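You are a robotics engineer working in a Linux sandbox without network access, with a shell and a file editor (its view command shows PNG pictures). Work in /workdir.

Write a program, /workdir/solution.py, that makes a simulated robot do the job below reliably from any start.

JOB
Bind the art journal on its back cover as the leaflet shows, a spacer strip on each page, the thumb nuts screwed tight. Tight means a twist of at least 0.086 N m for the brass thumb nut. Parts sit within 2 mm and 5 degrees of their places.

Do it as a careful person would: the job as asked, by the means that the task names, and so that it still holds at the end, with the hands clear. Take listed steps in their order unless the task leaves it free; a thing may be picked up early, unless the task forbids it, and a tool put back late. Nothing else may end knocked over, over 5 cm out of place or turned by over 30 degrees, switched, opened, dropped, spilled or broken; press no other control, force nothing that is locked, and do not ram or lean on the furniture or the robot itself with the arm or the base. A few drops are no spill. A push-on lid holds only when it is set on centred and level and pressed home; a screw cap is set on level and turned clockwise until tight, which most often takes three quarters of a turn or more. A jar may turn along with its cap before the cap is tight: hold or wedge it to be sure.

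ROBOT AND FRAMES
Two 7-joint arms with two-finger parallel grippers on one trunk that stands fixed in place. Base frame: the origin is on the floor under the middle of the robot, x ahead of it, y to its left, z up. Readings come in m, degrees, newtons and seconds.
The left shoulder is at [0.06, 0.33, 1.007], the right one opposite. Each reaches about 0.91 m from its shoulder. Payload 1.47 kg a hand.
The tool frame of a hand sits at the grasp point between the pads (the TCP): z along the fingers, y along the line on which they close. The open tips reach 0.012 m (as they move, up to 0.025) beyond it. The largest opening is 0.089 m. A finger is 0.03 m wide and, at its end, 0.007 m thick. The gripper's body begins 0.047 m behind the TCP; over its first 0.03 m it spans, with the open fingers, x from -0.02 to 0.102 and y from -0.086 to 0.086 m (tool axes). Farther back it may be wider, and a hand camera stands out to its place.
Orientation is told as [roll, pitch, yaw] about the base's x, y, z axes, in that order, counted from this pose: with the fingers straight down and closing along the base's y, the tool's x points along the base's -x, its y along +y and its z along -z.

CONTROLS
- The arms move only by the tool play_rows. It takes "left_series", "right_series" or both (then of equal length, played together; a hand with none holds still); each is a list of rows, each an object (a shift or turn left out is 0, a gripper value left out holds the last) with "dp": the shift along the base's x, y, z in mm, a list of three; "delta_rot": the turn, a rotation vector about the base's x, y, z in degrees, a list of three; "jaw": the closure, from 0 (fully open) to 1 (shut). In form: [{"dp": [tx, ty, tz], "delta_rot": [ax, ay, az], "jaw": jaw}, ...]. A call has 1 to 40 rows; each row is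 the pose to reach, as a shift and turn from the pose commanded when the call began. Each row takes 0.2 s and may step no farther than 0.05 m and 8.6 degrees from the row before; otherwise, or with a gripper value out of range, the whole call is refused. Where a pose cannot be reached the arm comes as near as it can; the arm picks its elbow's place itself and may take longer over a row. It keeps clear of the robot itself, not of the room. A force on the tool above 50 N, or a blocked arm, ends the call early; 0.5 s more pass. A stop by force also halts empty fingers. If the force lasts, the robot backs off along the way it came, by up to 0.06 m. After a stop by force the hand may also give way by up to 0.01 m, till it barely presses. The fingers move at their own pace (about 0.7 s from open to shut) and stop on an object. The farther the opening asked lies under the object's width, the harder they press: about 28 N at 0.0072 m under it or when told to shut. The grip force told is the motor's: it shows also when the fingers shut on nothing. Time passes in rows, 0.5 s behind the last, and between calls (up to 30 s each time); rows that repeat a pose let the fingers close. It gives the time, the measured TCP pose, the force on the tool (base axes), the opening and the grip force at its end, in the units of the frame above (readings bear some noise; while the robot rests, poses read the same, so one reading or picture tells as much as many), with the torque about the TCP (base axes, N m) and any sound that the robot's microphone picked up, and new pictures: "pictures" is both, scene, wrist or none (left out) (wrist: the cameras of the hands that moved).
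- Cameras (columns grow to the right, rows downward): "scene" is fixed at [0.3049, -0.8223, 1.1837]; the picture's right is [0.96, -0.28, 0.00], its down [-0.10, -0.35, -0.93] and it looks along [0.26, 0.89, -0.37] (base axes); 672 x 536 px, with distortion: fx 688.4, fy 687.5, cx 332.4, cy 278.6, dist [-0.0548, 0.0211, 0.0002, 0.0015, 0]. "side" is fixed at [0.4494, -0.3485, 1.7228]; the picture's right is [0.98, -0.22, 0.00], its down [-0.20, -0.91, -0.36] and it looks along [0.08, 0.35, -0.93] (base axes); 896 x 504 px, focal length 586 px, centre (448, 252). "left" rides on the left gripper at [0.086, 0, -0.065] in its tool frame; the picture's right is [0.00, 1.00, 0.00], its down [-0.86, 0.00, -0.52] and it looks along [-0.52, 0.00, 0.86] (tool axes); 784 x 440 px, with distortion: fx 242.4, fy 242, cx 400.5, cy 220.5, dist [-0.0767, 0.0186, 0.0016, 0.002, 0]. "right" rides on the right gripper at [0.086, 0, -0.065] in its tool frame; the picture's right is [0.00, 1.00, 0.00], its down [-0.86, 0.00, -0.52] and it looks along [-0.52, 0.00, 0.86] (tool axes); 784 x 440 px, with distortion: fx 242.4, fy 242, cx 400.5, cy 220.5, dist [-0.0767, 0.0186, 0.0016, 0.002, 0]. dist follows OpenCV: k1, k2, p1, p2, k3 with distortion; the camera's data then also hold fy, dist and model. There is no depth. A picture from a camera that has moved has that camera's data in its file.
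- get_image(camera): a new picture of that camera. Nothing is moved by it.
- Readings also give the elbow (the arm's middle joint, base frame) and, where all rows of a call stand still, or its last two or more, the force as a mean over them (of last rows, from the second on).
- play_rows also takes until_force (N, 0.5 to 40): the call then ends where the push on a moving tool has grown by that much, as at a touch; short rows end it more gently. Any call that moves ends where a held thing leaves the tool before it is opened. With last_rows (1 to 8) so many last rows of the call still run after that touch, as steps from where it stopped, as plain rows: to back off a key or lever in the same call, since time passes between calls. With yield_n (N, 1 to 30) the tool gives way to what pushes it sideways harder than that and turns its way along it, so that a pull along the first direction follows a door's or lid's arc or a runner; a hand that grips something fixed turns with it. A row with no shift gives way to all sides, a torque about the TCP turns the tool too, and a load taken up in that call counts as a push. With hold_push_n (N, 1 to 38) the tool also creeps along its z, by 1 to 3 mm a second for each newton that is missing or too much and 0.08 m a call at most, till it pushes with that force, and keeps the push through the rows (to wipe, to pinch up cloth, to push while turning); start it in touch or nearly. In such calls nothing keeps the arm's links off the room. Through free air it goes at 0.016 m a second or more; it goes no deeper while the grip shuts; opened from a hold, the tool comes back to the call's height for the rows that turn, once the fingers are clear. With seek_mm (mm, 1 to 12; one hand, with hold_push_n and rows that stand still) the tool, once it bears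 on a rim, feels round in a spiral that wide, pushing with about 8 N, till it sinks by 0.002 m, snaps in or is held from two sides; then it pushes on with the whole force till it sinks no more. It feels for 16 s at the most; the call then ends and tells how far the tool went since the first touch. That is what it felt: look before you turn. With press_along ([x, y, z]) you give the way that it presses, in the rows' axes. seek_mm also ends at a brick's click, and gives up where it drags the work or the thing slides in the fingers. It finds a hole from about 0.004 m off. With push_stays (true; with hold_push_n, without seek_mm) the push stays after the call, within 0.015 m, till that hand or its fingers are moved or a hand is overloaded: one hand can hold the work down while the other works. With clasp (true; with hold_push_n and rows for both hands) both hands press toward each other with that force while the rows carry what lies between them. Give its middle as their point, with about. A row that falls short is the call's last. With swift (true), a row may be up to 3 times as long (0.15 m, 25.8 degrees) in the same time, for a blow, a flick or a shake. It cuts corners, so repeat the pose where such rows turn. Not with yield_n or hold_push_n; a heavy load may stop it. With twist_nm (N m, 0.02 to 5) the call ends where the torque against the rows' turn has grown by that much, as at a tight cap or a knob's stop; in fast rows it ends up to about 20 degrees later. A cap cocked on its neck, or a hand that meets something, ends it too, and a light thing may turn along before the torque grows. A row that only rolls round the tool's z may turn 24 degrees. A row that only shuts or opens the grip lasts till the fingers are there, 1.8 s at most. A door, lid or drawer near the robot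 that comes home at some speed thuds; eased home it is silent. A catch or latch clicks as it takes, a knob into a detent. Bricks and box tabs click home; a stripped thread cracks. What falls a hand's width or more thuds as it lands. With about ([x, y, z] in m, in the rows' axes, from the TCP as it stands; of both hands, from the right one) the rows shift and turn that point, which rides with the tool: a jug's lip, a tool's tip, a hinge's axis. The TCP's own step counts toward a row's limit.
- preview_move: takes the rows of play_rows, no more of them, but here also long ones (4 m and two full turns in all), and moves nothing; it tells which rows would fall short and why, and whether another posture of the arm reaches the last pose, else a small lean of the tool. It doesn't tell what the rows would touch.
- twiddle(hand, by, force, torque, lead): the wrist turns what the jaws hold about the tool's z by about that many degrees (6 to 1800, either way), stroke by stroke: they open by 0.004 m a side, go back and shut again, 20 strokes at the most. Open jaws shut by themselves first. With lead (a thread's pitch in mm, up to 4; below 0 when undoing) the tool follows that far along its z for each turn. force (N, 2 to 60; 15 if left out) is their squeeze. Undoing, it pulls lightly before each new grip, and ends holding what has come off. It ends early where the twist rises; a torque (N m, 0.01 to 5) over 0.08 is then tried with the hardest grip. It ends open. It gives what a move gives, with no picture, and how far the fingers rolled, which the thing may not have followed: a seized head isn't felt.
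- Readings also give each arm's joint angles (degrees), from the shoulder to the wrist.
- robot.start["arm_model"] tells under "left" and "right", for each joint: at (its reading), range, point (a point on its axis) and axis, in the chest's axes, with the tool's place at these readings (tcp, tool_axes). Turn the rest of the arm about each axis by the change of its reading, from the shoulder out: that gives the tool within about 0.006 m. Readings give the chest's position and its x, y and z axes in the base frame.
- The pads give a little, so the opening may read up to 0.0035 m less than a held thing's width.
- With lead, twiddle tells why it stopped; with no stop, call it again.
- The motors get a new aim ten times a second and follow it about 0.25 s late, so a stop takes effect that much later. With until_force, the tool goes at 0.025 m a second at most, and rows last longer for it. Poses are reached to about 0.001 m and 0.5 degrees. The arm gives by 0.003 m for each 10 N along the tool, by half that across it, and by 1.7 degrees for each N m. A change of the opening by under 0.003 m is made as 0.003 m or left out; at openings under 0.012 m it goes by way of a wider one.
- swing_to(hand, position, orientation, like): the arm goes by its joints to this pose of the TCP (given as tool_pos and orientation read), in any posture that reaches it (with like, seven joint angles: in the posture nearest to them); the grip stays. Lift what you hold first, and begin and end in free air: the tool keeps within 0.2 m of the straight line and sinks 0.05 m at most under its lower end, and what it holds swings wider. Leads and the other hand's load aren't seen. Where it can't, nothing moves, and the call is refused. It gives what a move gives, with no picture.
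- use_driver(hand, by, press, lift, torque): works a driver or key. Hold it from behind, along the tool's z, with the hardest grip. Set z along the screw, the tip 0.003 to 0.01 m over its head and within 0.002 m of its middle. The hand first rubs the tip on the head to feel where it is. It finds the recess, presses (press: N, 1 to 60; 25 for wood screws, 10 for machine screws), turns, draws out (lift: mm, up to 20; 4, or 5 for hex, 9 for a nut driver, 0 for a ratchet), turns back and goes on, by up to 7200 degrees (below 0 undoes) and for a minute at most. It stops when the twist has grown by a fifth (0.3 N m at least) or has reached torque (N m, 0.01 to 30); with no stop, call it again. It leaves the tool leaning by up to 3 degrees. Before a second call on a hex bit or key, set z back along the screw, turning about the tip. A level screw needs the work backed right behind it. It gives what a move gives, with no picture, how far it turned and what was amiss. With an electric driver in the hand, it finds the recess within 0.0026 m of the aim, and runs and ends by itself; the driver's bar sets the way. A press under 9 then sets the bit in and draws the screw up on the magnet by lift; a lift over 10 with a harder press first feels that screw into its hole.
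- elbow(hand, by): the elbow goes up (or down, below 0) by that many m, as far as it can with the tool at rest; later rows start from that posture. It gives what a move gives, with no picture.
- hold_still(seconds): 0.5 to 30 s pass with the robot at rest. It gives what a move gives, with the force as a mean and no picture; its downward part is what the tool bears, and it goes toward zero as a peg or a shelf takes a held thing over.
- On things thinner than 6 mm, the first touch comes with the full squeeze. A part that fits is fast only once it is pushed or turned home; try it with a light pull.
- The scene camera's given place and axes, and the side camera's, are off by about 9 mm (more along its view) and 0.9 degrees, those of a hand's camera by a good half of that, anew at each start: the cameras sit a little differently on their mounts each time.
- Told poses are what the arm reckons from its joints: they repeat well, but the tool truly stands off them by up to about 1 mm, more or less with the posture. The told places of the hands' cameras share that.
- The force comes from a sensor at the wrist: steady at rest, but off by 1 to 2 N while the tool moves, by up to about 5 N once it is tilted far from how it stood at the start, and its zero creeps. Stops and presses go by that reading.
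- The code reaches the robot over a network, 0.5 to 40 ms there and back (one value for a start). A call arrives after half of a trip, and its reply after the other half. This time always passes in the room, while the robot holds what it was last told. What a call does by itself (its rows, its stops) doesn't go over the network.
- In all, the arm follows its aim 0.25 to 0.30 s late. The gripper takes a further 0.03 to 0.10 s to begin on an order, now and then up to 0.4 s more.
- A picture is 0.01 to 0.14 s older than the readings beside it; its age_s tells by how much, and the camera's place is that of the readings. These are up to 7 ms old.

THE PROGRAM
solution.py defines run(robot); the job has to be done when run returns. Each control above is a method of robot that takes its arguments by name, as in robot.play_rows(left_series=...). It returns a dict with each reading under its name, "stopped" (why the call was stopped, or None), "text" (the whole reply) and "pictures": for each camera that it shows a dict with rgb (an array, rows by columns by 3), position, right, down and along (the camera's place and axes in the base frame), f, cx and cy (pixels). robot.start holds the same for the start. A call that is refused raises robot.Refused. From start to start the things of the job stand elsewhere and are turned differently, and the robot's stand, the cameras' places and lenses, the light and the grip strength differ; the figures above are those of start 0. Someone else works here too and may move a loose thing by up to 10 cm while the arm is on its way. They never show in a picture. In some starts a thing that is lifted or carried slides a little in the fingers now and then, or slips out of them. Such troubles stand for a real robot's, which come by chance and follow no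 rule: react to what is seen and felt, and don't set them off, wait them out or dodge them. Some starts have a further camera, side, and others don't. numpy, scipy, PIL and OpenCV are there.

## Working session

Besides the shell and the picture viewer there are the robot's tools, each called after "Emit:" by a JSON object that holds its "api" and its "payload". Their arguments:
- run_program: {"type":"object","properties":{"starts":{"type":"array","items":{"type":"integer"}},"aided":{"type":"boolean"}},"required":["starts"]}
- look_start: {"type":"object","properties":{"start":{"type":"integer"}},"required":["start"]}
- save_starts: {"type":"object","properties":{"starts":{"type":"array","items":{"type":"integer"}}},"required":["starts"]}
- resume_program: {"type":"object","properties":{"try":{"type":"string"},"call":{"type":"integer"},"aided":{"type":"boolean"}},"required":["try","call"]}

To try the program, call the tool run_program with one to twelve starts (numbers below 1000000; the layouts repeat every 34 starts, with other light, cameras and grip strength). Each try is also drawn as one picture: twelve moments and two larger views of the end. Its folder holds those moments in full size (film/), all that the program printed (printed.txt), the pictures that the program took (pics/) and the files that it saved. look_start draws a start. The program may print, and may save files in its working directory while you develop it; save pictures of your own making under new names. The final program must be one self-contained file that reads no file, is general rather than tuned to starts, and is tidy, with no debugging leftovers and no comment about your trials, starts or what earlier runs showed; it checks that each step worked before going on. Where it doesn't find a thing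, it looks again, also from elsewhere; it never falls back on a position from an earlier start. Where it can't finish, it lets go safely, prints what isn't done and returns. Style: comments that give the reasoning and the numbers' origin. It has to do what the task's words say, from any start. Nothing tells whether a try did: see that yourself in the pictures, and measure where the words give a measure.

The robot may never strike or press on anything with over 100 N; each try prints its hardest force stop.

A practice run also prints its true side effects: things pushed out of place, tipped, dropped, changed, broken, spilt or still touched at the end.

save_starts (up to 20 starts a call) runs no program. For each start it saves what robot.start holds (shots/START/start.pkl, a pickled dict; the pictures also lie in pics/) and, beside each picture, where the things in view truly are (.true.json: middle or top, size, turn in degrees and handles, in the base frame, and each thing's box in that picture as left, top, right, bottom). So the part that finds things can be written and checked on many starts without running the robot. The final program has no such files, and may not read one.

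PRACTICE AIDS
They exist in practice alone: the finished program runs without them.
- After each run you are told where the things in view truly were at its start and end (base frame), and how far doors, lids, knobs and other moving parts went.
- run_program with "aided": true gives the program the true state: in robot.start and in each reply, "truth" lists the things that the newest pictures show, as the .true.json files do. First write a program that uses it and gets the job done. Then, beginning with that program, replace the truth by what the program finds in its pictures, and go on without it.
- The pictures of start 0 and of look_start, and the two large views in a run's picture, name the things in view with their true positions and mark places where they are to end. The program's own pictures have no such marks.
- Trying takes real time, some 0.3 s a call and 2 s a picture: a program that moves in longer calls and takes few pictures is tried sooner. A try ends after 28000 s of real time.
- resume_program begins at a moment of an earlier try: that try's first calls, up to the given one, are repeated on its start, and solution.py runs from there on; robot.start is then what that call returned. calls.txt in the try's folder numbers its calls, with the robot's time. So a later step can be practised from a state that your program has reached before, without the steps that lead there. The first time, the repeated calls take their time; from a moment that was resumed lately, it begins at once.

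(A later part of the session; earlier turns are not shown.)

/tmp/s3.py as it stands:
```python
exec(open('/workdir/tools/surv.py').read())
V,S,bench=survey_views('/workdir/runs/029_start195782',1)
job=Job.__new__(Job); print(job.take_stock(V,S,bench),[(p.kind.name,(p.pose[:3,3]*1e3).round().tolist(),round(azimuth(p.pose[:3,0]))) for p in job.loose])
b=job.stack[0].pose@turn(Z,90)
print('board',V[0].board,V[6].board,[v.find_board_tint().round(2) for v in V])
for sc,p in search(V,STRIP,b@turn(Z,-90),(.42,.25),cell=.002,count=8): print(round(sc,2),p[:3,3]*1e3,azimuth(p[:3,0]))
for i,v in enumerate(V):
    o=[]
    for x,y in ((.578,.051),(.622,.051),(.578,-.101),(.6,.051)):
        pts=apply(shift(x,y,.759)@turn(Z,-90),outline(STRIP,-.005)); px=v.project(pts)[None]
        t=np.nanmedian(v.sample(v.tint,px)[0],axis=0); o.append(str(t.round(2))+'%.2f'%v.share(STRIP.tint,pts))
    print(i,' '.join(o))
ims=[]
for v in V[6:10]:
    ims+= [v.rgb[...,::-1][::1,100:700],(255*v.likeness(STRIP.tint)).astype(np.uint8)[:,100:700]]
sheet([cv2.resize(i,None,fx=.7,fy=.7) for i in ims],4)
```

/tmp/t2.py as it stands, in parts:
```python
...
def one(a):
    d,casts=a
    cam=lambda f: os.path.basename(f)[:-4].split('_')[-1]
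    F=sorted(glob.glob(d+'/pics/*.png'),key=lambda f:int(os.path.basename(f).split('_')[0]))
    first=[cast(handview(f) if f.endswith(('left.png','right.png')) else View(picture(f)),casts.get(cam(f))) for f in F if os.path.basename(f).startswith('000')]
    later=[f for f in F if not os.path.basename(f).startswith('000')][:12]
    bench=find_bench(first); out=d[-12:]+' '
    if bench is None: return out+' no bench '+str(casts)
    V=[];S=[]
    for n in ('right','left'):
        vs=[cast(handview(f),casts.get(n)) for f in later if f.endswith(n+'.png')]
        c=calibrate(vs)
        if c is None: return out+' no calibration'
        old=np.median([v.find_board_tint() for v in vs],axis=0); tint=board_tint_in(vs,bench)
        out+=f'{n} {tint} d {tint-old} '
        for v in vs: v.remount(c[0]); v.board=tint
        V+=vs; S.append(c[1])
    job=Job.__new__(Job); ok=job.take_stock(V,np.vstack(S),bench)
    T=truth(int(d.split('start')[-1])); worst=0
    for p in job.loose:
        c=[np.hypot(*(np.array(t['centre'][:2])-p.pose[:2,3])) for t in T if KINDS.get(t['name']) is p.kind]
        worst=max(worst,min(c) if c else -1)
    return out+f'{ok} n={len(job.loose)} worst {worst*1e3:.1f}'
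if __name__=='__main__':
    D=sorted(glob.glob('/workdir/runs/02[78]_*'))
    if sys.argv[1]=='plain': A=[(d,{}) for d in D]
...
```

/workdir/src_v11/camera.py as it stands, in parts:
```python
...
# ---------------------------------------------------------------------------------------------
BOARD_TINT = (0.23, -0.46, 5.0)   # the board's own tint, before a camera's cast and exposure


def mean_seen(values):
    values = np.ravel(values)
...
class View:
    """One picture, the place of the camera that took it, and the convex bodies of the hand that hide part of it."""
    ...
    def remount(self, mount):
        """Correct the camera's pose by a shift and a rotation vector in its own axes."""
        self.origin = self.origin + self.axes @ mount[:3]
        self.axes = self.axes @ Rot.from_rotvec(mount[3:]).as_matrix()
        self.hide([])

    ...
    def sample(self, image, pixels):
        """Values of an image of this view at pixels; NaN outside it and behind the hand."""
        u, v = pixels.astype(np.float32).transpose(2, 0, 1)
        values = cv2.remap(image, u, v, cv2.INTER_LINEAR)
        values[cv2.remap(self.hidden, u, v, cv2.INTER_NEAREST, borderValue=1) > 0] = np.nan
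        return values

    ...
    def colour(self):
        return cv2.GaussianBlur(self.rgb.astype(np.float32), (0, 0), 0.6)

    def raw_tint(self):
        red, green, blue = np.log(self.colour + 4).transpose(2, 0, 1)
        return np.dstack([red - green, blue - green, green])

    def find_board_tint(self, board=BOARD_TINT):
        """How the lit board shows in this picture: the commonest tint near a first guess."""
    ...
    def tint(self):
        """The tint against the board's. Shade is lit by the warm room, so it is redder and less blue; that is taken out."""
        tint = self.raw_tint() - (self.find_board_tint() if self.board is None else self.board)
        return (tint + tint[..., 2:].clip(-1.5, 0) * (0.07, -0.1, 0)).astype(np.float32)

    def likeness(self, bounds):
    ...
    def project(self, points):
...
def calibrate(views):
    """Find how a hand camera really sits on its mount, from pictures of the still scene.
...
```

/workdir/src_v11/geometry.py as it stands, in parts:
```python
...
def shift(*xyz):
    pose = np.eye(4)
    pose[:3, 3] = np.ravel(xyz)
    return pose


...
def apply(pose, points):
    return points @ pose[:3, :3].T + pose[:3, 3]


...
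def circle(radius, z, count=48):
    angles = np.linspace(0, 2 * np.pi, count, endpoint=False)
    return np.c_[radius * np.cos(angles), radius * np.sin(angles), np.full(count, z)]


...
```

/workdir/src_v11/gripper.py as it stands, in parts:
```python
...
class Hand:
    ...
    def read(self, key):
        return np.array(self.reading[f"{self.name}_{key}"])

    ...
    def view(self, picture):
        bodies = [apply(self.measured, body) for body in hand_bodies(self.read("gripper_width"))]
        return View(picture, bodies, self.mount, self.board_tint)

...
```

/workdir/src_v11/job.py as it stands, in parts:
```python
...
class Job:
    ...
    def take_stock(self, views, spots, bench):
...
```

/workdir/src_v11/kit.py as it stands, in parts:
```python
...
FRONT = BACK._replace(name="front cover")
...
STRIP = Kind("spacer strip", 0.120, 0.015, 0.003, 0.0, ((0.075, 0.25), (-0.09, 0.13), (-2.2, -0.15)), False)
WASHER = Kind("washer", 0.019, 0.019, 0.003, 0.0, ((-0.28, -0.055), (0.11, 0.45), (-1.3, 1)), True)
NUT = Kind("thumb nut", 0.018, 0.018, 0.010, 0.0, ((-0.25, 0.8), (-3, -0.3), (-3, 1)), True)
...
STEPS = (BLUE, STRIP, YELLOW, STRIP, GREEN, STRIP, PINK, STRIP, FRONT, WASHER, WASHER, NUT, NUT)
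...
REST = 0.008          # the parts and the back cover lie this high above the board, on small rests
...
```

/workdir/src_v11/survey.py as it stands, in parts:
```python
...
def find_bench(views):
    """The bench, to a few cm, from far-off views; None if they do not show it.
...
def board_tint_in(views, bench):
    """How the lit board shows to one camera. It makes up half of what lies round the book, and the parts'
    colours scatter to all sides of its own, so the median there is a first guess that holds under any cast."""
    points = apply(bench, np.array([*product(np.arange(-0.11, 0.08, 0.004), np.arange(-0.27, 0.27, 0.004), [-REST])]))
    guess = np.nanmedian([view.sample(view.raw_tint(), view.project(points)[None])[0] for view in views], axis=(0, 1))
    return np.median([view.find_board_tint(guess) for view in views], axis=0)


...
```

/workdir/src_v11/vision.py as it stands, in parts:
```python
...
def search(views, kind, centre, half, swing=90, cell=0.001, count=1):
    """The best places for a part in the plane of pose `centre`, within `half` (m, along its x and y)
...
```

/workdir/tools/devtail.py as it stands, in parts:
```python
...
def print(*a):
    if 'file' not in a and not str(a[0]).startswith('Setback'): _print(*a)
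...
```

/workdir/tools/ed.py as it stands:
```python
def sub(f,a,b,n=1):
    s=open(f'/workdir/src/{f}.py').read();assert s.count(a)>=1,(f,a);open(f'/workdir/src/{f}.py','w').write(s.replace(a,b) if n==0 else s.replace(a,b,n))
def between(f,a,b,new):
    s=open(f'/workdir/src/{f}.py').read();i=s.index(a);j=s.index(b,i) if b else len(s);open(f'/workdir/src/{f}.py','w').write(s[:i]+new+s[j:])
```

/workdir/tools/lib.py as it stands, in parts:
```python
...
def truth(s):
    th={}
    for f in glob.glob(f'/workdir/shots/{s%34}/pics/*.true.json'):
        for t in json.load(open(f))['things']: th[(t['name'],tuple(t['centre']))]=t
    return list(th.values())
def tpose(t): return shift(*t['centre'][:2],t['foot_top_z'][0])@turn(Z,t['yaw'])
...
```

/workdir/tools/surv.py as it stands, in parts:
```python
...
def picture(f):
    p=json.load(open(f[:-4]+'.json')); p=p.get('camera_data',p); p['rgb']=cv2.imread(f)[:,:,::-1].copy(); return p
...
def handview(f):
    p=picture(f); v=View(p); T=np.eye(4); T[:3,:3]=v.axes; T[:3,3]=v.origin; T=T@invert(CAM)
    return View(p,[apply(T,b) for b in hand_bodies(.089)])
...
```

View /workdir/view/m.png

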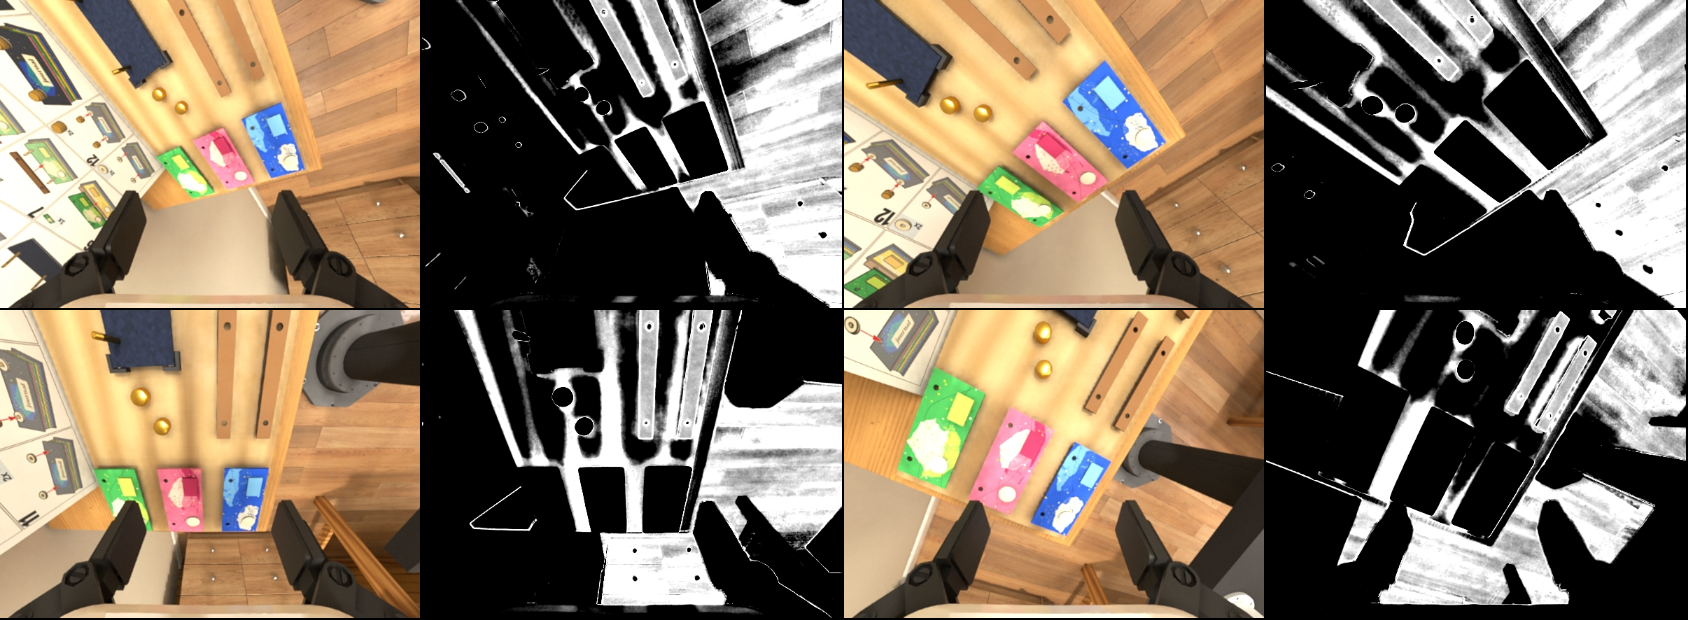

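```bash
cd /workdir; cat > /tmp/t3.py <<'E'
exec(open('/workdir/tools/surv.py').read())
import multiprocessing as mp
cv2.setNumThreads(1)
def one(d):
    F=sorted(glob.glob(d+'/pics/*.png'),key=lambda f:int(os.path.basename(f).split('_')[0]))
    first=[handview(f) if f.endswith(('left.png','right.png')) else View(picture(f)) for f in F if os.path.basename(f).startswith('000')]
    later=[f for f in F if not os.path.basename(f).startswith('000')][:12]
    bench=find_bench(first); out=''
    pts=apply(bench,np.stack(np.meshgrid(np.arange(-.11,.08,.004),np.arange(-.27,.27,.004),[-REST]),-1).reshape(-1,3))
    for n in ('right','left'):
        vs=[handview(f) for f in later if f.endswith(n+'.png')]
        b=board_tint_in(vs,bench)
        s=np.vstack([v.sample(v.raw_tint(),v.project(pts)[None])[0] for v in vs]); s=s[np.isfinite(s).all(1)]
        near=s[abs(s[:,1]-b[1])<.06]
        sound=near[near[:,0]+near[:,2]<np.log(245)]
        r=np.median(sound[sound[:,2]>=np.percentile(sound[:,2],80)],axis=0)
        out+=f'{d[-12:]} {n:5} {b} sound {r} d {r[0]-b[0]:.3f} burnt {1-len(sound)/len(near):.2f}\n'
        if '195782' in d:
            for g in np.arange(4.5,5.6,.05):
                k=near[abs(near[:,2]-g)<.025]
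                if len(k): out+=f'    G {np.exp(g)-4:.0f} n {len(k)} R/G {np.percentile(k[:,0],[20,50,80])} R {np.exp(np.median(k[:,0]+k[:,2]))-4:.0f} B/G {np.median(k[:,1]):.3f}\n'
    return out
with mp.Pool(2) as p:
    for o in p.imap(one,sorted(glob.glob('/workdir/runs/02[789]_*'))): print(o,end='')
E
python3 /tmp/t3.py; grep -n "\.tint\b\|\.colour\|\.rgb" src/*.py | grep -v "kind.tint\|NUT.tint"
```

```text
_start288003 right [ 0.219 -0.385  5.124] sound [ 0.216 -0.38   5.166] d -0.003 burnt 0.00
_start288003 left  [ 0.217 -0.358  5.134] sound [ 0.214 -0.352  5.177] d -0.002 burnt 0.00
_start402850 right [ 0.239 -0.449  4.882] sound [ 0.234 -0.448  4.924] d -0.006 burnt 0.00
_start402850 left  [ 0.251 -0.454  4.981] sound [ 0.247 -0.452  5.056] d -0.004 burnt 0.00
_start697385 right [ 0.248 -0.421  5.181] sound [ 0.244 -0.415  5.208] d -0.003 burnt 0.03
_start697385 left  [ 0.225 -0.403  5.116] sound [ 0.222 -0.397  5.19 ] d -0.003 burnt 0.01
_start729823 right [ 0.256 -0.443  5.067] sound [ 0.253 -0.437  5.116] d -0.003 burnt 0.01
_start729823 left  [ 0.208 -0.405  5.252] sound [ 0.208 -0.402  5.26 ] d -0.000 burnt 0.10
_start772619 right [ 0.217 -0.422  5.194] sound [ 0.216 -0.418  5.192] d -0.001 burnt 0.01
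_start772619 left  [ 0.225 -0.405  5.238] sound [ 0.224 -0.4    5.245] d -0.001 burnt 0.08
_start827702 right [ 0.175 -0.391  5.07 ] sound [ 0.171 -0.388  5.14 ] d -0.005 burnt 0.00
_start827702 left  [ 0.23  -0.409  5.145] sound [ 0.23  -0.41   5.197] d -0.000 burnt 0.03
_start829820 right [ 0.205 -0.339  5.159] sound [ 0.197 -0.328  5.182] d -0.008 burnt 0.00
_start829820 left  [ 0.212 -0.356  5.146] sound [ 0.208 -0.346  5.219] d -0.004 burnt 0.05
_start889305 right [ 0.231 -0.397  5.095] sound [ 0.226 -0.388  5.18 ] d -0.005 burnt 0.00
_start889305 left  [ 0.166 -0.344  5.12 ] sound [ 0.161 -0.337  5.187] d -0.005 burnt 0.00
_start940920 right [ 0.261 -0.435  4.997] sound [ 0.259 -0.432  5.026] d -0.002 burnt 0.00
_start940920 left  [ 0.236 -0.413  4.988] sound [ 0.235 -0.409  5.032] d -0.001 burnt 0.00
_start178150 right [ 0.196 -0.443  4.997] sound [ 0.189 -0.439  5.06 ] d -0.007 burnt 0.00
_start178150 left  [ 0.212 -0.427  4.981] sound [ 0.21  -0.422  5.019] d -0.003 burnt 0.00
_start280870 right [ 0.205 -0.393  5.175] sound [ 0.202 -0.388  5.197] d -0.003 burnt 0.01
_start280870 left  [ 0.234 -0.408  5.111] sound [ 0.233 -0.406  5.15 ] d -0.001 burnt 0.00
8_start35725 right [ 0.232 -0.47   5.028] sound [ 0.229 -0.467  5.095] d -0.004 burnt 0.00
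8_start35725 left  [ 0.211 -0.425  5.042] sound [ 0.208 -0.42   5.059] d -0.003 burnt 0.00
_start522165 right [ 0.19  -0.389  5.027] sound [ 0.187 -0.383  5.062] d -0.004 burnt 0.00
_start522165 left  [ 0.211 -0.417  5.102] sound [ 0.207 -0.405  5.164] d -0.004 burnt 0.00
_start593933 right [ 0.258 -0.457  4.81 ] sound [ 0.254 -0.455  4.842] d -0.004 burnt 0.00
_start593933 left  [ 0.22  -0.435  4.995] sound [ 0.219 -0.433  5.057] d -0.001 burnt 0.00
8_start61199 right [ 0.245 -0.439  4.874] sound [ 0.241 -0.435  4.901] d -0.003 burnt 0.00
8_start61199 left  [ 0.219 -0.406  5.069] sound [ 0.216 -0.401  5.115] d -0.002 burnt 0.00
_start726442 right [ 0.207 -0.368  5.142] sound [ 0.205 -0.362  5.187] d -0.002 burnt 0.00
_start726442 left  [ 0.22  -0.378  5.231] sound [ 0.22  -0.376  5.238] d -0.000 burnt 0.09
_start867912 right [ 0.203 -0.396  4.996] sound [ 0.201 -0.392  5.049] d -0.002 burnt 0.00
_start867912 left  [ 0.202 -0.375  5.204] sound [ 0.195 -0.371  5.24 ] d -0.007 burnt 0.05
_start939650 right [ 0.221 -0.378  4.934] sound [ 0.216 -0.379  5.022] d -0.005 burnt 0.00
_start939650 left  [ 0.008 -0.299  5.011] sound [ 0.008 -0.296  5.069] d -0.000 burnt 0.00
_start195782 right [ 0.237 -0.435  5.035] sound [ 0.236 -0.431  5.084] d -0.001 burnt 0.00
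    G 86 n 275 R/G [0.286 0.313 0.386] R 120 B/G -0.469
    G 91 n 346 R/G [0.282 0.307 0.389] R 125 B/G -0.466
    G 95 n 490 R/G [0.281 0.301 0.365] R 131 B/G -0.465
    G 101 n 514 R/G [0.274 0.292 0.306] R 136 B/G -0.459
    G 106 n 662 R/G [0.268 0.287 0.298] R 142 B/G -0.460
    G 112 n 891 R/G [0.261 0.279 0.291] R 149 B/G -0.462
    G 118 n 1259 R/G [0.252 0.27  0.283] R 155 B/G -0.460
    G 124 n 1655 R/G [0.248 0.262 0.276] R 162 B/G -0.458
    G 130 n 1589 R/G [0.242 0.254 0.269] R 169 B/G -0.458
    G 137 n 1511 R/G [0.237 0.248 0.263] R 177 B/G -0.454
    G 144 n 1479 R/G [0.235 0.245 0.263] R 186 B/G -0.448
    G 152 n 1375 R/G [0.233 0.239 0.256] R 195 B/G -0.438
    G 160 n 833 R/G [0.23  0.236 0.251] R 204 B/G -0.430
    G 168 n 492 R/G [0.231 0.235 0.24 ] R 214 B/G -0.427
    G 177 n 248 R/G [0.226 0.229 0.232] R 223 B/G -0.416
    G 187 n 48 R/G [0.219 0.224 0.229] R 232 B/G -0.413
    G 196 n 10 R/G [0.119 0.131 0.147] R 224 B/G -0.411
    G 207 n 5 R/G [0.098 0.104 0.125] R 226 B/G -0.405
    G 217 n 2 R/G [0.103 0.105 0.107] R 243 B/G -0.437
_start195782 left  [ 0.095 -0.404  5.461] sound [ 0.213 -0.409  5.265] d 0.119 burnt 0.70
    G 86 n 7 R/G [0.187 0.236 0.311] R 109 B/G -0.450
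    G 91 n 15 R/G [0.224 0.306 0.324] R 126 B/G -0.436
    G 95 n 33 R/G [0.227 0.251 0.311] R 125 B/G -0.411
    G 101 n 23 R/G [0.212 0.263 0.309] R 132 B/G -0.410
    G 106 n 23 R/G [0.205 0.234 0.355] R 135 B/G -0.394
    G 112 n 31 R/G [0.203 0.244 0.333] R 142 B/G -0.395
    G 118 n 90 R/G [0.204 0.24  0.33 ] R 151 B/G -0.392
    G 124 n 90 R/G [0.212 0.25  0.284] R 161 B/G -0.409
    G 130 n 120 R/G [0.216 0.244 0.286] R 166 B/G -0.386
    G 137 n 181 R/G [0.227 0.245 0.274] R 178 B/G -0.404
    G 144 n 250 R/G [0.232 0.252 0.325] R 188 B/G -0.410
    G 152 n 497 R/G [0.238 0.321 0.343] R 210 B/G -0.433
    G 160 n 534 R/G [0.232 0.264 0.334] R 211 B/G -0.433
    G 168 n 533 R/G [0.223 0.242 0.278] R 216 B/G -0.425
    G 177 n 599 R/G [0.214 0.231 0.243] R 224 B/G -0.417
    G 187 n 790 R/G [0.208 0.226 0.237] R 235 B/G -0.422
    G 196 n 1148 R/G [0.2   0.217 0.227] R 245 B/G -0.420
    G 207 n 1784 R/G [0.185 0.196 0.209] R 254 B/G -0.419
    G 217 n 2325 R/G [0.139 0.154 0.169] R 255 B/G -0.414
    G 229 n 2070 R/G [0.092 0.108 0.122] R 255 B/G -0.406
    G 241 n 1446 R/G [0.043 0.059 0.072] R 255 B/G -0.400
    G 253 n 985 R/G [0.    0.005 0.021] R 255 B/G -0.387
_start216459 right [ 0.213 -0.41   5.084] sound [ 0.213 -0.407  5.151] d -0.000 burnt 0.01
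_start216459 left  [ 0.232 -0.399  5.218] sound [ 0.232 -0.395  5.229] d 0.000 burnt 0.10
_start557291 right [ 0.231 -0.465  5.017] sound [ 0.229 -0.459  5.058] d -0.003 burnt 0.00
_start557291 left  [ 0.273 -0.456  5.071] sound [ 0.271 -0.452  5.118] d -0.001 burnt 0.00
_start568599 right [ 0.215 -0.39   5.116] sound [ 0.213 -0.389  5.165] d -0.002 burnt 0.01
_start568599 left  [ 0.203 -0.394  5.102] sound [ 0.198 -0.385  5.141] d -0.005 burnt 0.00
_start886244 right [ 0.238 -0.447  4.91 ] sound [ 0.231 -0.445  4.934] d -0.007 burnt 0.00
_start886244 left  [ 0.203 -0.446  4.898] sound [ 0.197 -0.443  4.952] d -0.006 burnt 0.00
_start909597 right [ 0.225 -0.413  5.069] sound [ 0.223 -0.41   5.128] d -0.001 burnt 0.00
_start909597 left  [ 0.225 -0.408  5.181] sound [ 0.224 -0.405  5.222] d -0.001 burnt 0.05
_start934155 right [ 0.235 -0.396  4.855] sound [ 0.228 -0.395  4.87 ] d -0.008 burnt 0.00
_start934155 left  [ 0.23  -0.396  4.868] sound [ 0.225 -0.393  4.892] d -0.005 burnt 0.00
_start939650 right [ 0.221 -0.378  4.933] sound [ 0.216 -0.38   5.021] d -0.005 burnt 0.00
_start939650 left  [ 0.008 -0.299  5.016] sound [ 0.007 -0.295  5.098] d -0.000 burnt 0.00
src/camera.py:16:        self.rgb = picture["rgb"]
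src/camera.py:34:        hidden = np.zeros(self.rgb.shape[:2], np.uint8)
src/camera.py:48:        return cv2.GaussianBlur(self.rgb.astype(np.float32), (0, 0), 0.6)
src/camera.py:51:        red, green, blue = np.log(self.colour + 4).transpose(2, 0, 1)
src/camera.py:73:            for channel, (low, high) in zip(self.tint.transpose(2, 0, 1), bounds):
src/camera.py:78:                alike[binary_fill_holes(alike > 0.5) & (self.tint[..., 2] > 0)] = 1.0
src/camera.py:112:        spots, marks = sift.detectAndCompute(cv2.cvtColor(view.rgb, cv2.COLOR_RGB2GRAY), 1 - view.hidden)
src/survey.py:11:        shown, points = plan_view(views, [page.tint for page in PAGES], shift(0.65, 0, height), (0.40, 0.70), 0.006)
src/vision.py:96:        sharp = np.nan_to_num(sharpness(*(view.sample(view.colour, pixels + k * normals) for k in (-0.7, 0.7))), nan=0.02)
src/vision.py:171:        return mean_seen([np.median(sharpness(*(view.sample(view.colour, view.project(apply(pose, ring))[None]) for ring in rings)))
src/vision.py:248:        shown = [view.sample(view.colour, view.project(rings))[0].mean(axis=1)
```

```bash
cd /workdir; cat > /tmp/e.py <<'E'
exec(open('/workdir/tools/ed.py').read())
sub('camera','''before a camera's cast and exposure
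''','''before a camera's cast and exposure
SHADE = (0.07, -0.1, 0)   # shade is lit by the warm room: it is this much redder and less blue for each unit that it is darker
BURNT = 245               # from here on, some of a blurred pixel's neighbours are clipped at 255
''')
sub('camera','''        """The tint against the board's. Shade is lit by the warm room, so it is redder and less blue; that is taken out."""
        tint = self.raw_tint() - (self.find_board_tint() if self.board is None else self.board)
        return (tint + tint[..., 2:].clip(-1.5, 0) * (0.07, -0.1, 0)).astype(np.float32)
''','''        """The tint against the board's, with the colour of shade taken out. Overexposure
        makes the board look paler than it is; short of a washer's pallor, that is undone."""
        tint = self.raw_tint() - (self.find_board_tint() if self.board is None else self.board)
        redness, blueness = tint[..., 0], tint[..., 1]
        blueness[(self.colour[..., 1] > BURNT) & (blueness > 0) & (blueness < 0.2)] = 0
        redness[(self.colour[..., 0] > BURNT) & (redness < 0) & (blueness < 0.1)] = 0
        return (tint + tint[..., 2:].clip(-1.5, 0) * SHADE).astype(np.float32)
''')
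sub('survey','''    guess = np.nanmedian([view.sample(view.raw_tint(), view.project(points)[None])[0] for view in views], axis=(0, 1))
    return np.median([view.find_board_tint(guess) for view in views], axis=0)
''','''    shown = np.vstack([view.sample(view.raw_tint(), view.project(points)[None])[0] for view in views])
    board = np.median([view.find_board_tint(np.nanmedian(shown, axis=0)) for view in views], axis=0)
    # Red is the first channel to be overexposed; the board's true redness then shows only in its half-shade.
    sound = shown[(abs(shown[:, 1] - board[1]) < 0.06) & (shown[:, 0] + shown[:, 2] < np.log(BURNT))]
    redness, _, bright = np.median(sound[sound[:, 2] >= np.percentile(sound[:, 2], 80)], axis=0)
    board[0] = max(board[0], redness + SHADE[0] * min(bright - board[2], 0))
    return board
''')
E
python3 /tmp/e.py; python3 /tmp/s3.py 2>&1 | grep -v Warn
python3 - <<'E'
s=open('/tmp/t2.py').read()
s=s.replace("02[78]_*","02[789]_*")
s=s.replace("    else:\n        r=","    elif sys.argv[1]=='expo':\n        r=np.random.default_rng(5)\n        A=[(d,{n:np.full(3,r.choice([-.8,-.5,.25,.35,.45,.55]))+r.uniform(-.04,.04,3) for n in ('scene','side','left','right')}) for d in D if '195782' not in d][::2]\n    else:\n        r=")
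s=s.replace("return out+f'{ok} n={len(job.loose)} worst {worst*1e3:.1f}'","return out+f'{ok} n={len(job.loose)} worst {worst*1e3:.1f} '+str([round(casts[n][1],2) for n in ('right','left') if casts])")
open('/tmp/t2.py','w').write(s)
E
time python3 /tmp/t2.py expo
```

```text
  t=np.nanmedian(v.sample(v.tint,px)[0],axis=0); o.append(str(t.round(2))+'%.2f'%v.share(STRIP.tint,pts))
True [('blue page', [592.0, 211.0, 757.0], -90), ('spacer strip', [622.0, -102.0, 757.0], -90), ('spacer strip', [622.0, 51.0, 757.0], -90), ('spacer strip', [578.0, -102.0, 758.0], -90), ('spacer strip', [578.0, 51.0, 758.0], -90), ('yellow page', [676.0, -262.0, 758.0], -90), ('green page', [760.0, 211.0, 757.0], -90), ('pink page', [676.0, 211.0, 758.0], -90), ('front cover', [760.0, -262.0, 757.0], -90), ('washer', [592.0, -290.0, 757.0], -90), ('washer', [592.0, -230.0, 758.0], -90), ('thumb nut', [690.0, 98.0, 749.0], -90), ('thumb nut', [708.0, 66.0, 749.0], -90)]
board [ 0.237 -0.435  5.035] [ 0.2   -0.404  5.461] [array([ 0.24, -0.43,  5.11], dtype=float32), array([ 0.24, -0.44,  5.03], dtype=float32), array([ 0.24, -0.44,  4.95], dtype=float32), array([ 0.24, -0.43,  5.12], dtype=float32), array([ 0.23, -0.43,  5.04], dtype=float32), array([ 0.24, -0.44,  4.96], dtype=float32), array([ 0.16, -0.42,  5.4 ], dtype=float32), array([ 0.15, -0.41,  5.41], dtype=float32), array([ 0.16, -0.4 ,  5.39], dtype=float32), array([ 0.12, -0.39,  5.43], dtype=float32), array([ 0.1 , -0.41,  5.46], dtype=float32), array([ 0.21, -0.42,  5.31], dtype=float32)]
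0.85 [ 622.201 -101.332  756.928] -89.97250989800305
0.83 [622.128  50.668 756.928] -89.97250989800305
0.83 [ 578.201 -101.353  756.928] -89.97250989800305
0.8 [578.128  50.647 756.928] -89.97250989800305
0.27 [492.168 -33.394 756.928] -179.97250989800304
0.22 [628.015 286.671 756.928] -5.972509898003045
0.21 [492.157  -9.394 756.928] -2.9725098980030538
0.18 [544.176 -49.369 756.928] -89.97250989800305
0 [nan nan nan]nan [nan nan nan]nan [ 0.13 -0.01 -0.6 ]0.99 [nan nan nan]nan
1 [nan nan nan]nan [nan nan nan]nan [ 0.13  0.   -0.49]0.95 [nan nan nan]nan
2 [nan nan nan]nan [nan nan nan]nan [ 0.13 -0.01 -0.59]0.98 [nan nan nan]nan
3 [ 0.13 -0.   -0.29]1.00 [nan nan nan]nan [ 0.13 -0.01 -0.31]0.99 [nan nan nan]nan
4 [ 0.12 -0.01 -0.45]0.99 [ 0.12 -0.01 -0.43]0.99 [ 0.12  0.   -0.53]0.97 [ 0.03 -0.04 -0.25]0.00
5 [ 0.12  0.   -0.49]0.83 [ 0.12 -0.   -0.49]0.84 [ 0.12 -0.01 -0.57]0.96 [ 0.03 -0.02 -0.26]0.00
6 [ 0.12 -0.   -0.49]0.94 [ 0.12 -0.01 -0.38]0.94 [nan nan nan]nan [ 0.    0.01 -0.13]0.00
7 [ 0.11 -0.01 -0.42]0.91 [ 0.12 -0.   -0.44]0.94 [nan nan nan]nan [-0.01  0.04 -0.16]0.00
8 [ 0.12 -0.01 -0.42]0.93 [ 0.12  0.   -0.43]0.91 [nan nan nan]nan [ 0.01  0.   -0.2 ]0.00
9 [ 0.12 -0.01 -0.39]0.95 [ 0.12 -0.   -0.4 ]0.96 [ 0.09 -0.01 -0.29]0.80 [ 0.01  0.   -0.15]0.00
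10 [ 0.12 -0.01 -0.34]0.97 [ 0.12 -0.01 -0.35]0.98 [ 0.11 -0.02 -0.29]0.95 [-0.   -0.01 -0.12]0.00
11 [ 0.11 -0.01 -0.41]0.88 [ 0.11 -0.01 -0.42]0.88 [ 0.1  -0.02 -0.35]0.70 [ 0.01 -0.01 -0.15]0.00
_start288003 right [ 0.2   -0.334  4.342] d [0. 0. 0.] left [ 0.14  -0.375  4.395] d [-0. -0.  0.] True n=13 worst 2.0 [np.float64(-0.81), np.float64(-0.76)]
_start697385  no bench {'scene': array([0.511, 0.567, 0.51 ]), 'side': array([0.55 , 0.545, 0.526]), 'left': array([0.374, 0.335, 0.322]), 'right': array([-0.484, -0.504, -0.476])}
_start772619 right [ 0.168 -0.422  5.557] d [0.021 0.079 0.147] left [ 0.186 -0.42   5.477] d [0.046 0.012 0.06 ] True n=13 worst 0.8 [np.float64(0.37), np.float64(0.27)]
_start829820 right [ 0.098 -0.329  5.557] d [-0.002  0.098  0.101] left [ 0.24  -0.295  5.521] d [0.129 0.02  0.075] False n=11 worst 1.3 [np.float64(0.58), np.float64(0.34)]
_start940920 right [ 0.267 -0.437  5.446] d [0.15  0.003 0.006] left [ 0.272 -0.366  4.2  ] d [ 0.     0.    -0.001] False n=11 worst 1.0 [np.float64(0.46), np.float64(-0.81)]
_start280870 right [ 0.19  -0.327  5.557] d [0.109 0.11  0.082] left [ 0.18  -0.425  4.365] d [-0.  0.  0.] False n=11 worst 1.2 [np.float64(0.45), np.float64(-0.77)]
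_start522165 right [ 0.205 -0.376  5.538] d [0.084 0.025 0.102] left [ 0.184 -0.386  5.557] d [0.018 0.074 0.167] True n=13 worst 1.0 [np.float64(0.51), np.float64(0.45)]
8_start61199 right [ 0.228 -0.403  4.394] d [ 0.    -0.    -0.001] left [ 0.227 -0.402  5.353] d [ 0.026  0.    -0.   ] True n=13 worst 1.1 [np.float64(-0.49), np.float64(0.31)]
_start867912 right [ 0.167 -0.407  5.242] d [ 0. -0. -0.] left [ 0.191 -0.388  5.398] d [0.025 0.003 0.007] True n=13 worst 2.4 [np.float64(0.25), np.float64(0.23)]
_start216459 right [ 0.21  -0.425  5.317] d [0.006 0.001 0.   ] left [ 0.108 -0.315  5.557] d [-0.009  0.151  0.118] False n=11 worst 1.5 [np.float64(0.24), np.float64(0.57)]
_start568599  no bench {'scene': array([0.35 , 0.387, 0.321]), 'side': array([0.573, 0.548, 0.548]), 'left': array([0.42 , 0.451, 0.43 ]), 'right': array([0.537, 0.575, 0.542])}
_start909597 right [ 0.25  -0.343  4.264] d [ 0.  0. -0.] left [ 0.278 -0.4    4.669] d [ 0. -0. -0.] True n=13 worst 2.3 [np.float64(-0.82), np.float64(-0.52)]
_start939650 right [ 0.255 -0.352  4.433] d [ 0.     0.    -0.001] left [-0.016 -0.31   5.299] d [-0.138  0.114  0.362] True n=13 worst 1.5 [np.float64(-0.51), np.float64(0.29)]
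real	1m5.307s
user	2m0.011s
sys	0m1.197s
```

View /workdir/view/m.png

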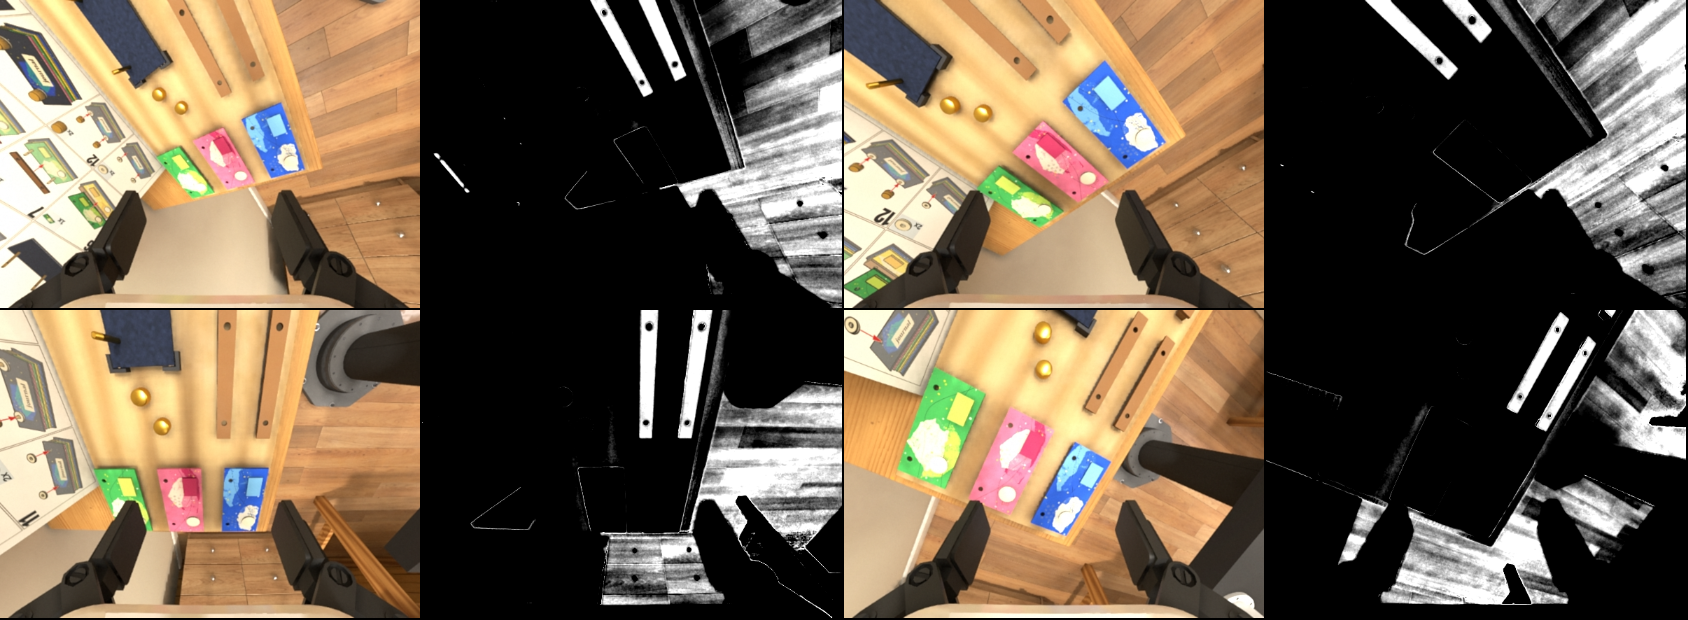

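```bash
cd /workdir; cat > /tmp/t4.py <<'E'
exec(open('/workdir/tools/surv.py').read())
import multiprocessing as mp
cv2.setNumThreads(1)
def cast(v,g):
    v.rgb=np.clip(v.rgb*np.exp(g),0,255).astype(np.uint8); return v
def one(a):
    s,g=a; d=glob.glob(f'/workdir/runs/02[789]_start{s}')[0]
    F=sorted(glob.glob(d+'/pics/*.png'),key=lambda f:int(os.path.basename(f).split('_')[0]))
    first=[handview(f) if f.endswith(('left.png','right.png')) else View(picture(f)) for f in F if os.path.basename(f).startswith('000')]
    later=[f for f in F if not os.path.basename(f).startswith('000')][:12]
    bench=find_bench(first); V=[]; S=[]; out=f'{s} {g} '
    for n in ('right','left'):
        vs=[cast(handview(f),g*(n=='right')) for f in later if f.endswith(n+'.png')]
        c=calibrate(vs); tint=board_tint_in(vs,bench); out+=str(tint)
        for v in vs: v.remount(c[0]); v.board=tint
        V+=vs; S.append(c[1])
    job=Job.__new__(Job); job.take_stock(V,np.vstack(S),bench)
    miss=[k.name for k in set(STEPS) if sum(p.kind is k for p in job.loose)<STEPS.count(k)]
    b=job.stack[0].pose; out+=f' missing {miss}\n'
    for k in (WASHER,NUT,STRIP,FRONT): out+=f'   {k.name} {[round(float(sc),2) for sc,p in search(V,k,b@shift(0,0,-REST*(k is NUT)),(.42,.25),cell=.002,count=6)]}\n'
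    w=[t for t in truth(s) if t['name']=='cream washer'][0]; ims=[]
    for v in V[:6]:
        pts=apply(tpose(w),circle(.0065,.003)); px=v.project(pts)[None]
        out+=f'      rgb {np.nanmedian(v.sample(v.colour,px)[0],axis=0).round()} tint {np.nanmedian(v.sample(v.tint,px)[0],axis=0)}\n'
    return out
with mp.Pool(2) as p:
    for o in p.imap(one,[(940920,0),(940920,.46),(280870,.3),(280870,.45)]): print(o,end='')
E
python3 /tmp/t4.py 2>&1 | grep -v "Warn\|nanmedian"
```

```text
940920 0 [ 0.261 -0.435  4.997][ 0.236 -0.413  4.988] missing []
   washer [0.85, 0.82, 0.8, 0.8, 0.58, 0.57]
   thumb nut [0.9, 0.81, 0.46, 0.46, 0.42, 0.41]
   spacer strip [0.85, 0.85, 0.82, 0.8, 0.25, 0.19]
   front cover [0.88, 0.51, 0.21, 0.13, 0.1, 0.07]
      rgb [225. 196. 161.] tint [-0.127  0.242  0.301]
      rgb [234. 203. 167.] tint [-0.125  0.244  0.336]
      rgb [208. 180. 146.] tint [-0.118  0.231  0.217]
      rgb [215. 187. 152.] tint [-0.122  0.231  0.255]
      rgb [208. 181. 147.] tint [-0.125  0.238  0.223]
      rgb [227. 197. 160.] tint [-0.124  0.23   0.306]
940920 0.46 [ 0.28  -0.447  5.455][ 0.236 -0.413  4.988] missing ['washer']
   washer [0.81, 0.59, 0.57, 0.5, 0.5, 0.43]
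   thumb nut [0.9, 0.8, 0.46, 0.46, 0.42, 0.42]
   spacer strip [0.85, 0.81, 0.81, 0.79, 0.24, 0.18]
   front cover [0.88, 0.51, 0.24, 0.15, 0.1, 0.07]
      rgb [255. 255. 252.] tint [-0.28   0.436  0.102]
      rgb [255. 255. 255.] tint [-0.28   0.446  0.102]
      rgb [255. 255. 231.] tint [-0.28   0.349  0.101]
      rgb [255. 255. 240.] tint [-0.28   0.385  0.102]
      rgb [255. 255. 233.] tint [-0.28   0.357  0.102]
      rgb [255. 255. 253.] tint [-0.28   0.438  0.102]
280870 0.3 [ 0.223 -0.406  5.408][ 0.234 -0.408  5.111] missing []
   washer [0.81, 0.8, 0.8, 0.79, 0.59, 0.58]
   thumb nut [0.92, 0.91, 0.51, 0.46, 0.42, 0.42]
   spacer strip [0.81, 0.8, 0.79, 0.78, 0.23, 0.2]
   front cover [0.85, 0.51, 0.21, 0.16, 0.11, 0.09]
      rgb [255. 255. 255.] tint [-0.223  0.406  0.149]
      rgb [255. 255. 255.] tint [-0.223  0.405  0.149]
      rgb [255. 255. 249.] tint [-0.222  0.382  0.148]
      rgb [255. 255. 237.] tint [-0.223  0.334  0.149]
      rgb [255. 255. 244.] tint [-0.223  0.362  0.149]
      rgb [255. 255. 240.] tint [-0.223  0.346  0.149]
280870 0.45 [ 0.18  -0.312  5.557][ 0.234 -0.408  5.111] missing ['spacer strip']
   washer [0.84, 0.83, 0.83, 0.6, 0.59, 0.58]
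   thumb nut [0.91, 0.78, 0.57, 0.54, 0.51, 0.48]
   spacer strip [0.81, 0.75, 0.41, 0.38, 0.23, 0.21]
   front cover [0.86, 0.51, 0.11, 0.11, 0.11, 0.07]
      rgb [255. 255. 255.] tint [-0.18   0.312 -0.   ]
      rgb [255. 255. 255.] tint [-0.18   0.312  0.   ]
      rgb [255. 255. 255.] tint [-0.18   0.311 -0.   ]
      rgb [255. 255. 255.] tint [-0.18   0.312 -0.   ]
      rgb [255. 255. 255.] tint [-0.18   0.312 -0.   ]
      rgb [255. 255. 255.] tint [-0.18   0.312 -0.   ]
```

```bash
cd /workdir; cat > /tmp/e.py <<'E'
exec(open('/workdir/tools/ed.py').read())
sub('camera','''        """The tint against the board's, with the colour of shade taken out. Overexposure
        makes the board look paler than it is; short of a washer's pallor, that is undone."""
        tint = self.raw_tint() - (self.find_board_tint() if self.board is None else self.board)
        redness, blueness = tint[..., 0], tint[..., 1]
        blueness[(self.colour[..., 1] > BURNT) & (blueness > 0) & (blueness < 0.2)] = 0
        redness[(self.colour[..., 0] > BURNT) & (redness < 0) & (blueness < 0.1)] = 0
''','''        """The tint against the board's, with the colour of shade taken out. Overexposure makes the board and
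        the washers look paler than they are, so clipped pixels count as no paler than the nearer of the two."""
        tint = self.raw_tint() - (self.find_board_tint() if self.board is None else self.board)
        redness, blueness = tint[..., 0], tint[..., 1]
        red, white = self.colour[..., 0] > BURNT, (self.colour[..., :2] > BURNT).all(axis=2)
        blueness[white] = np.minimum(blueness, np.where(blueness < 0.2, 0, np.mean(WASHER.tint[1])))[white]
        redness[red] = np.maximum(redness, np.where(blueness < 0.1, 0, np.mean(WASHER.tint[0])))[red]
''')
sub('survey','''    board = np.median([view.find_board_tint(np.nanmedian(shown, axis=0)) for view in views], axis=0)
    # Red is the first channel to be overexposed; the board's true redness then shows only in its half-shade.
    sound = shown[(abs(shown[:, 1] - board[1]) < 0.06) & (shown[:, 0] + shown[:, 2] < np.log(BURNT))]
    redness, _, bright = np.median(sound[sound[:, 2] >= np.percentile(sound[:, 2], 80)], axis=0)
    board[0] = max(board[0], redness + SHADE[0] * min(bright - board[2], 0))
    return board
''','''    guess = np.nanmedian(shown, axis=0)
    lit = np.median([view.find_board_tint(guess) for view in views], axis=0)
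    # Where the lit board is overexposed, its red first, its true colour shows only in the half-shade.
    sound = shown[(abs(shown[:, 1] - guess[1]) < 0.1) & (shown[:, 0] + shown[:, 2] < np.log(BURNT))]
    shaded = np.median(sound[sound[:, 2] >= np.percentile(sound[:, 2], 80)], axis=0)
    shaded += np.multiply(SHADE, min(shaded[2] - lit[2], 0))
    return np.array([max(lit[0], shaded[0]), min(lit[1], shaded[1]), lit[2]])
''')
E
python3 /tmp/e.py; sed -i 's/\[(940920,0),(940920,.46),(280870,.3),(280870,.45)\]/[(940920,.46),(280870,.45),(829820,.4),(697385,.3)]/' /tmp/t4.py; python3 /tmp/t4.py 2>&1 | grep -v "Warn\|nanmedian\|rgb"; time python3 /tmp/t2.py plain
```

```text
940920 0.46 [ 0.281 -0.447  5.455][ 0.236 -0.413  4.988] missing []
   washer [0.83, 0.83, 0.81, 0.8, 0.59, 0.57]
   thumb nut [0.9, 0.8, 0.46, 0.46, 0.42, 0.42]
   spacer strip [0.85, 0.81, 0.8, 0.79, 0.24, 0.18]
   front cover [0.88, 0.51, 0.24, 0.15, 0.1, 0.07]
280870 0.45 [ 0.225 -0.37   5.557][ 0.234 -0.408  5.111] missing []
   washer [0.86, 0.85, 0.82, 0.81, 0.58, 0.57]
   thumb nut [0.91, 0.76, 0.57, 0.51, 0.5, 0.47]
   spacer strip [0.83, 0.77, 0.72, 0.67, 0.24, 0.21]
   front cover [0.85, 0.52, 0.17, 0.14, 0.11, 0.09]
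829820 0.4 [ 0.202 -0.343  5.556][ 0.212 -0.356  5.146] missing []
   washer [0.83, 0.82, 0.81, 0.72, 0.65, 0.58]
   thumb nut [0.84, 0.74, 0.5, 0.47, 0.46, 0.43]
   spacer strip [0.84, 0.82, 0.81, 0.77, 0.24, 0.2]
   front cover [0.89, 0.55, 0.18, 0.15, 0.12, 0.11]
697385 0.3 [ 0.256 -0.427  5.481][ 0.225 -0.403  5.116] missing []
   washer [0.86, 0.84, 0.82, 0.81, 0.59, 0.58]
   thumb nut [0.93, 0.91, 0.55, 0.48, 0.47, 0.45]
   spacer strip [0.82, 0.8, 0.8, 0.78, 0.25, 0.22]
   front cover [0.87, 0.53, 0.17, 0.13, 0.11, 0.09]
_start288003 right [ 0.219 -0.385  5.124] d [0. 0. 0.] left [ 0.217 -0.358  5.134] d [0. 0. 0.] True n=13 worst 1.8 []
_start402850 right [ 0.239 -0.45   4.882] d [ 0.    -0.001 -0.   ] left [ 0.251 -0.454  4.981] d [ 0. -0. -0.] True n=13 worst 1.7 []
_start697385 right [ 0.248 -0.421  5.181] d [ 0. -0. -0.] left [ 0.225 -0.403  5.116] d [0. 0. 0.] True n=13 worst 0.8 []
_start729823 right [ 0.256 -0.443  5.067] d [ 0. -0. -0.] left [ 0.209 -0.405  5.252] d [0.001 0.    0.   ] True n=13 worst 1.6 []
_start772619 right [ 0.218 -0.422  5.194] d [ 0. -0. -0.] left [ 0.226 -0.405  5.238] d [ 0.001 -0.    -0.   ] True n=13 worst 0.5 []
_start827702 right [ 0.175 -0.391  5.07 ] d [-0.     0.     0.001] left [ 0.23  -0.411  5.145] d [ 0.    -0.001 -0.   ] True n=13 worst 1.4 []
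_start829820 right [ 0.205 -0.339  5.159] d [-0. -0.  0.] left [ 0.212 -0.356  5.146] d [-0.    -0.     0.001] True n=13 worst 1.2 []
_start889305 right [ 0.231 -0.397  5.095] d [ 0. -0.  0.] left [ 0.166 -0.344  5.12 ] d [-0.     0.     0.001] True n=13 worst 0.8 []
_start940920 right [ 0.261 -0.435  4.997] d [ 0. -0. -0.] left [ 0.236 -0.413  4.988] d [ 0. -0. -0.] True n=13 worst 1.0 []
_start178150 right [ 0.196 -0.443  4.997] d [-0.     0.     0.001] left [ 0.212 -0.427  4.981] d [ 0.  0. -0.] True n=13 worst 1.3 []
_start280870 right [ 0.205 -0.393  5.175] d [ 0. -0. -0.] left [ 0.234 -0.408  5.111] d [ 0.    -0.    -0.002] True n=13 worst 1.1 []
8_start35725 right [ 0.232 -0.47   5.028] d [ 0.    -0.    -0.001] left [ 0.211 -0.425  5.042] d [0. 0. 0.] True n=13 worst 0.8 []
_start522165 right [ 0.19  -0.389  5.027] d [ 0. -0. -0.] left [ 0.211 -0.417  5.102] d [-0.  0.  0.] True n=13 worst 1.3 []
_start593933 right [ 0.258 -0.457  4.81 ] d [ 0. -0. -0.] left [ 0.22  -0.435  4.995] d [-0.  0.  0.] True n=13 worst 1.1 []
8_start61199 right [ 0.245 -0.439  4.874] d [ 0.    -0.    -0.001] left [ 0.219 -0.406  5.069] d [ 0. -0. -0.] True n=13 worst 1.0 []
_start726442 right [ 0.207 -0.368  5.142] d [0. 0. 0.] left [ 0.221 -0.378  5.231] d [ 0.    -0.    -0.002] True n=13 worst 1.6 []
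_start867912 right [ 0.203 -0.396  4.996] d [ 0. -0. -0.] left [ 0.202 -0.375  5.204] d [0.    0.    0.001] True n=13 worst 2.1 []
_start939650 right [ 0.221 -0.38   4.934] d [ 0.    -0.002 -0.   ] left [ 0.008 -0.299  5.011] d [-0.127  0.052  0.365] True n=13 worst 1.4 []
_start195782 right [ 0.237 -0.435  5.035] d [ 0. -0. -0.] left [ 0.201 -0.404  5.461] d [0.048 0.003 0.059] True n=13 worst 0.8 []
_start216459 right [ 0.214 -0.41   5.084] d [ 0. -0.  0.] left [ 0.233 -0.399  5.218] d [ 0.001 -0.    -0.   ] True n=13 worst 1.6 []
_start557291 right [ 0.231 -0.465  5.017] d [ 0. -0. -0.] left [ 0.273 -0.456  5.071] d [ 0.    -0.    -0.002] True n=13 worst 1.1 []
_start568599 right [ 0.215 -0.392  5.116] d [ 0.    -0.003 -0.   ] left [ 0.203 -0.394  5.102] d [-0. -0.  0.] True n=13 worst 88.3 []
_start886244 right [ 0.238 -0.447  4.91 ] d [ 0.  0. -0.] left [ 0.203 -0.446  4.898] d [-0. -0.  0.] True n=13 worst 0.9 []
_start909597 right [ 0.225 -0.413  5.069] d [ 0. -0. -0.] left [ 0.225 -0.408  5.181] d [ 0. -0. -0.] True n=13 worst 2.0 []
_start934155 right [ 0.235 -0.396  4.855] d [ 0.001 -0.    -0.001] left [ 0.23  -0.396  4.868] d [ 0.  0. -0.] True n=13 worst 1.1 []
_start939650 right [ 0.221 -0.38   4.933] d [ 0.    -0.001 -0.   ] left [ 0.008 -0.299  5.016] d [-0.127  0.057  0.352] True n=13 worst 1.6 []
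real	2m23.296s
user	4m37.792s
sys	0m3.797s
```

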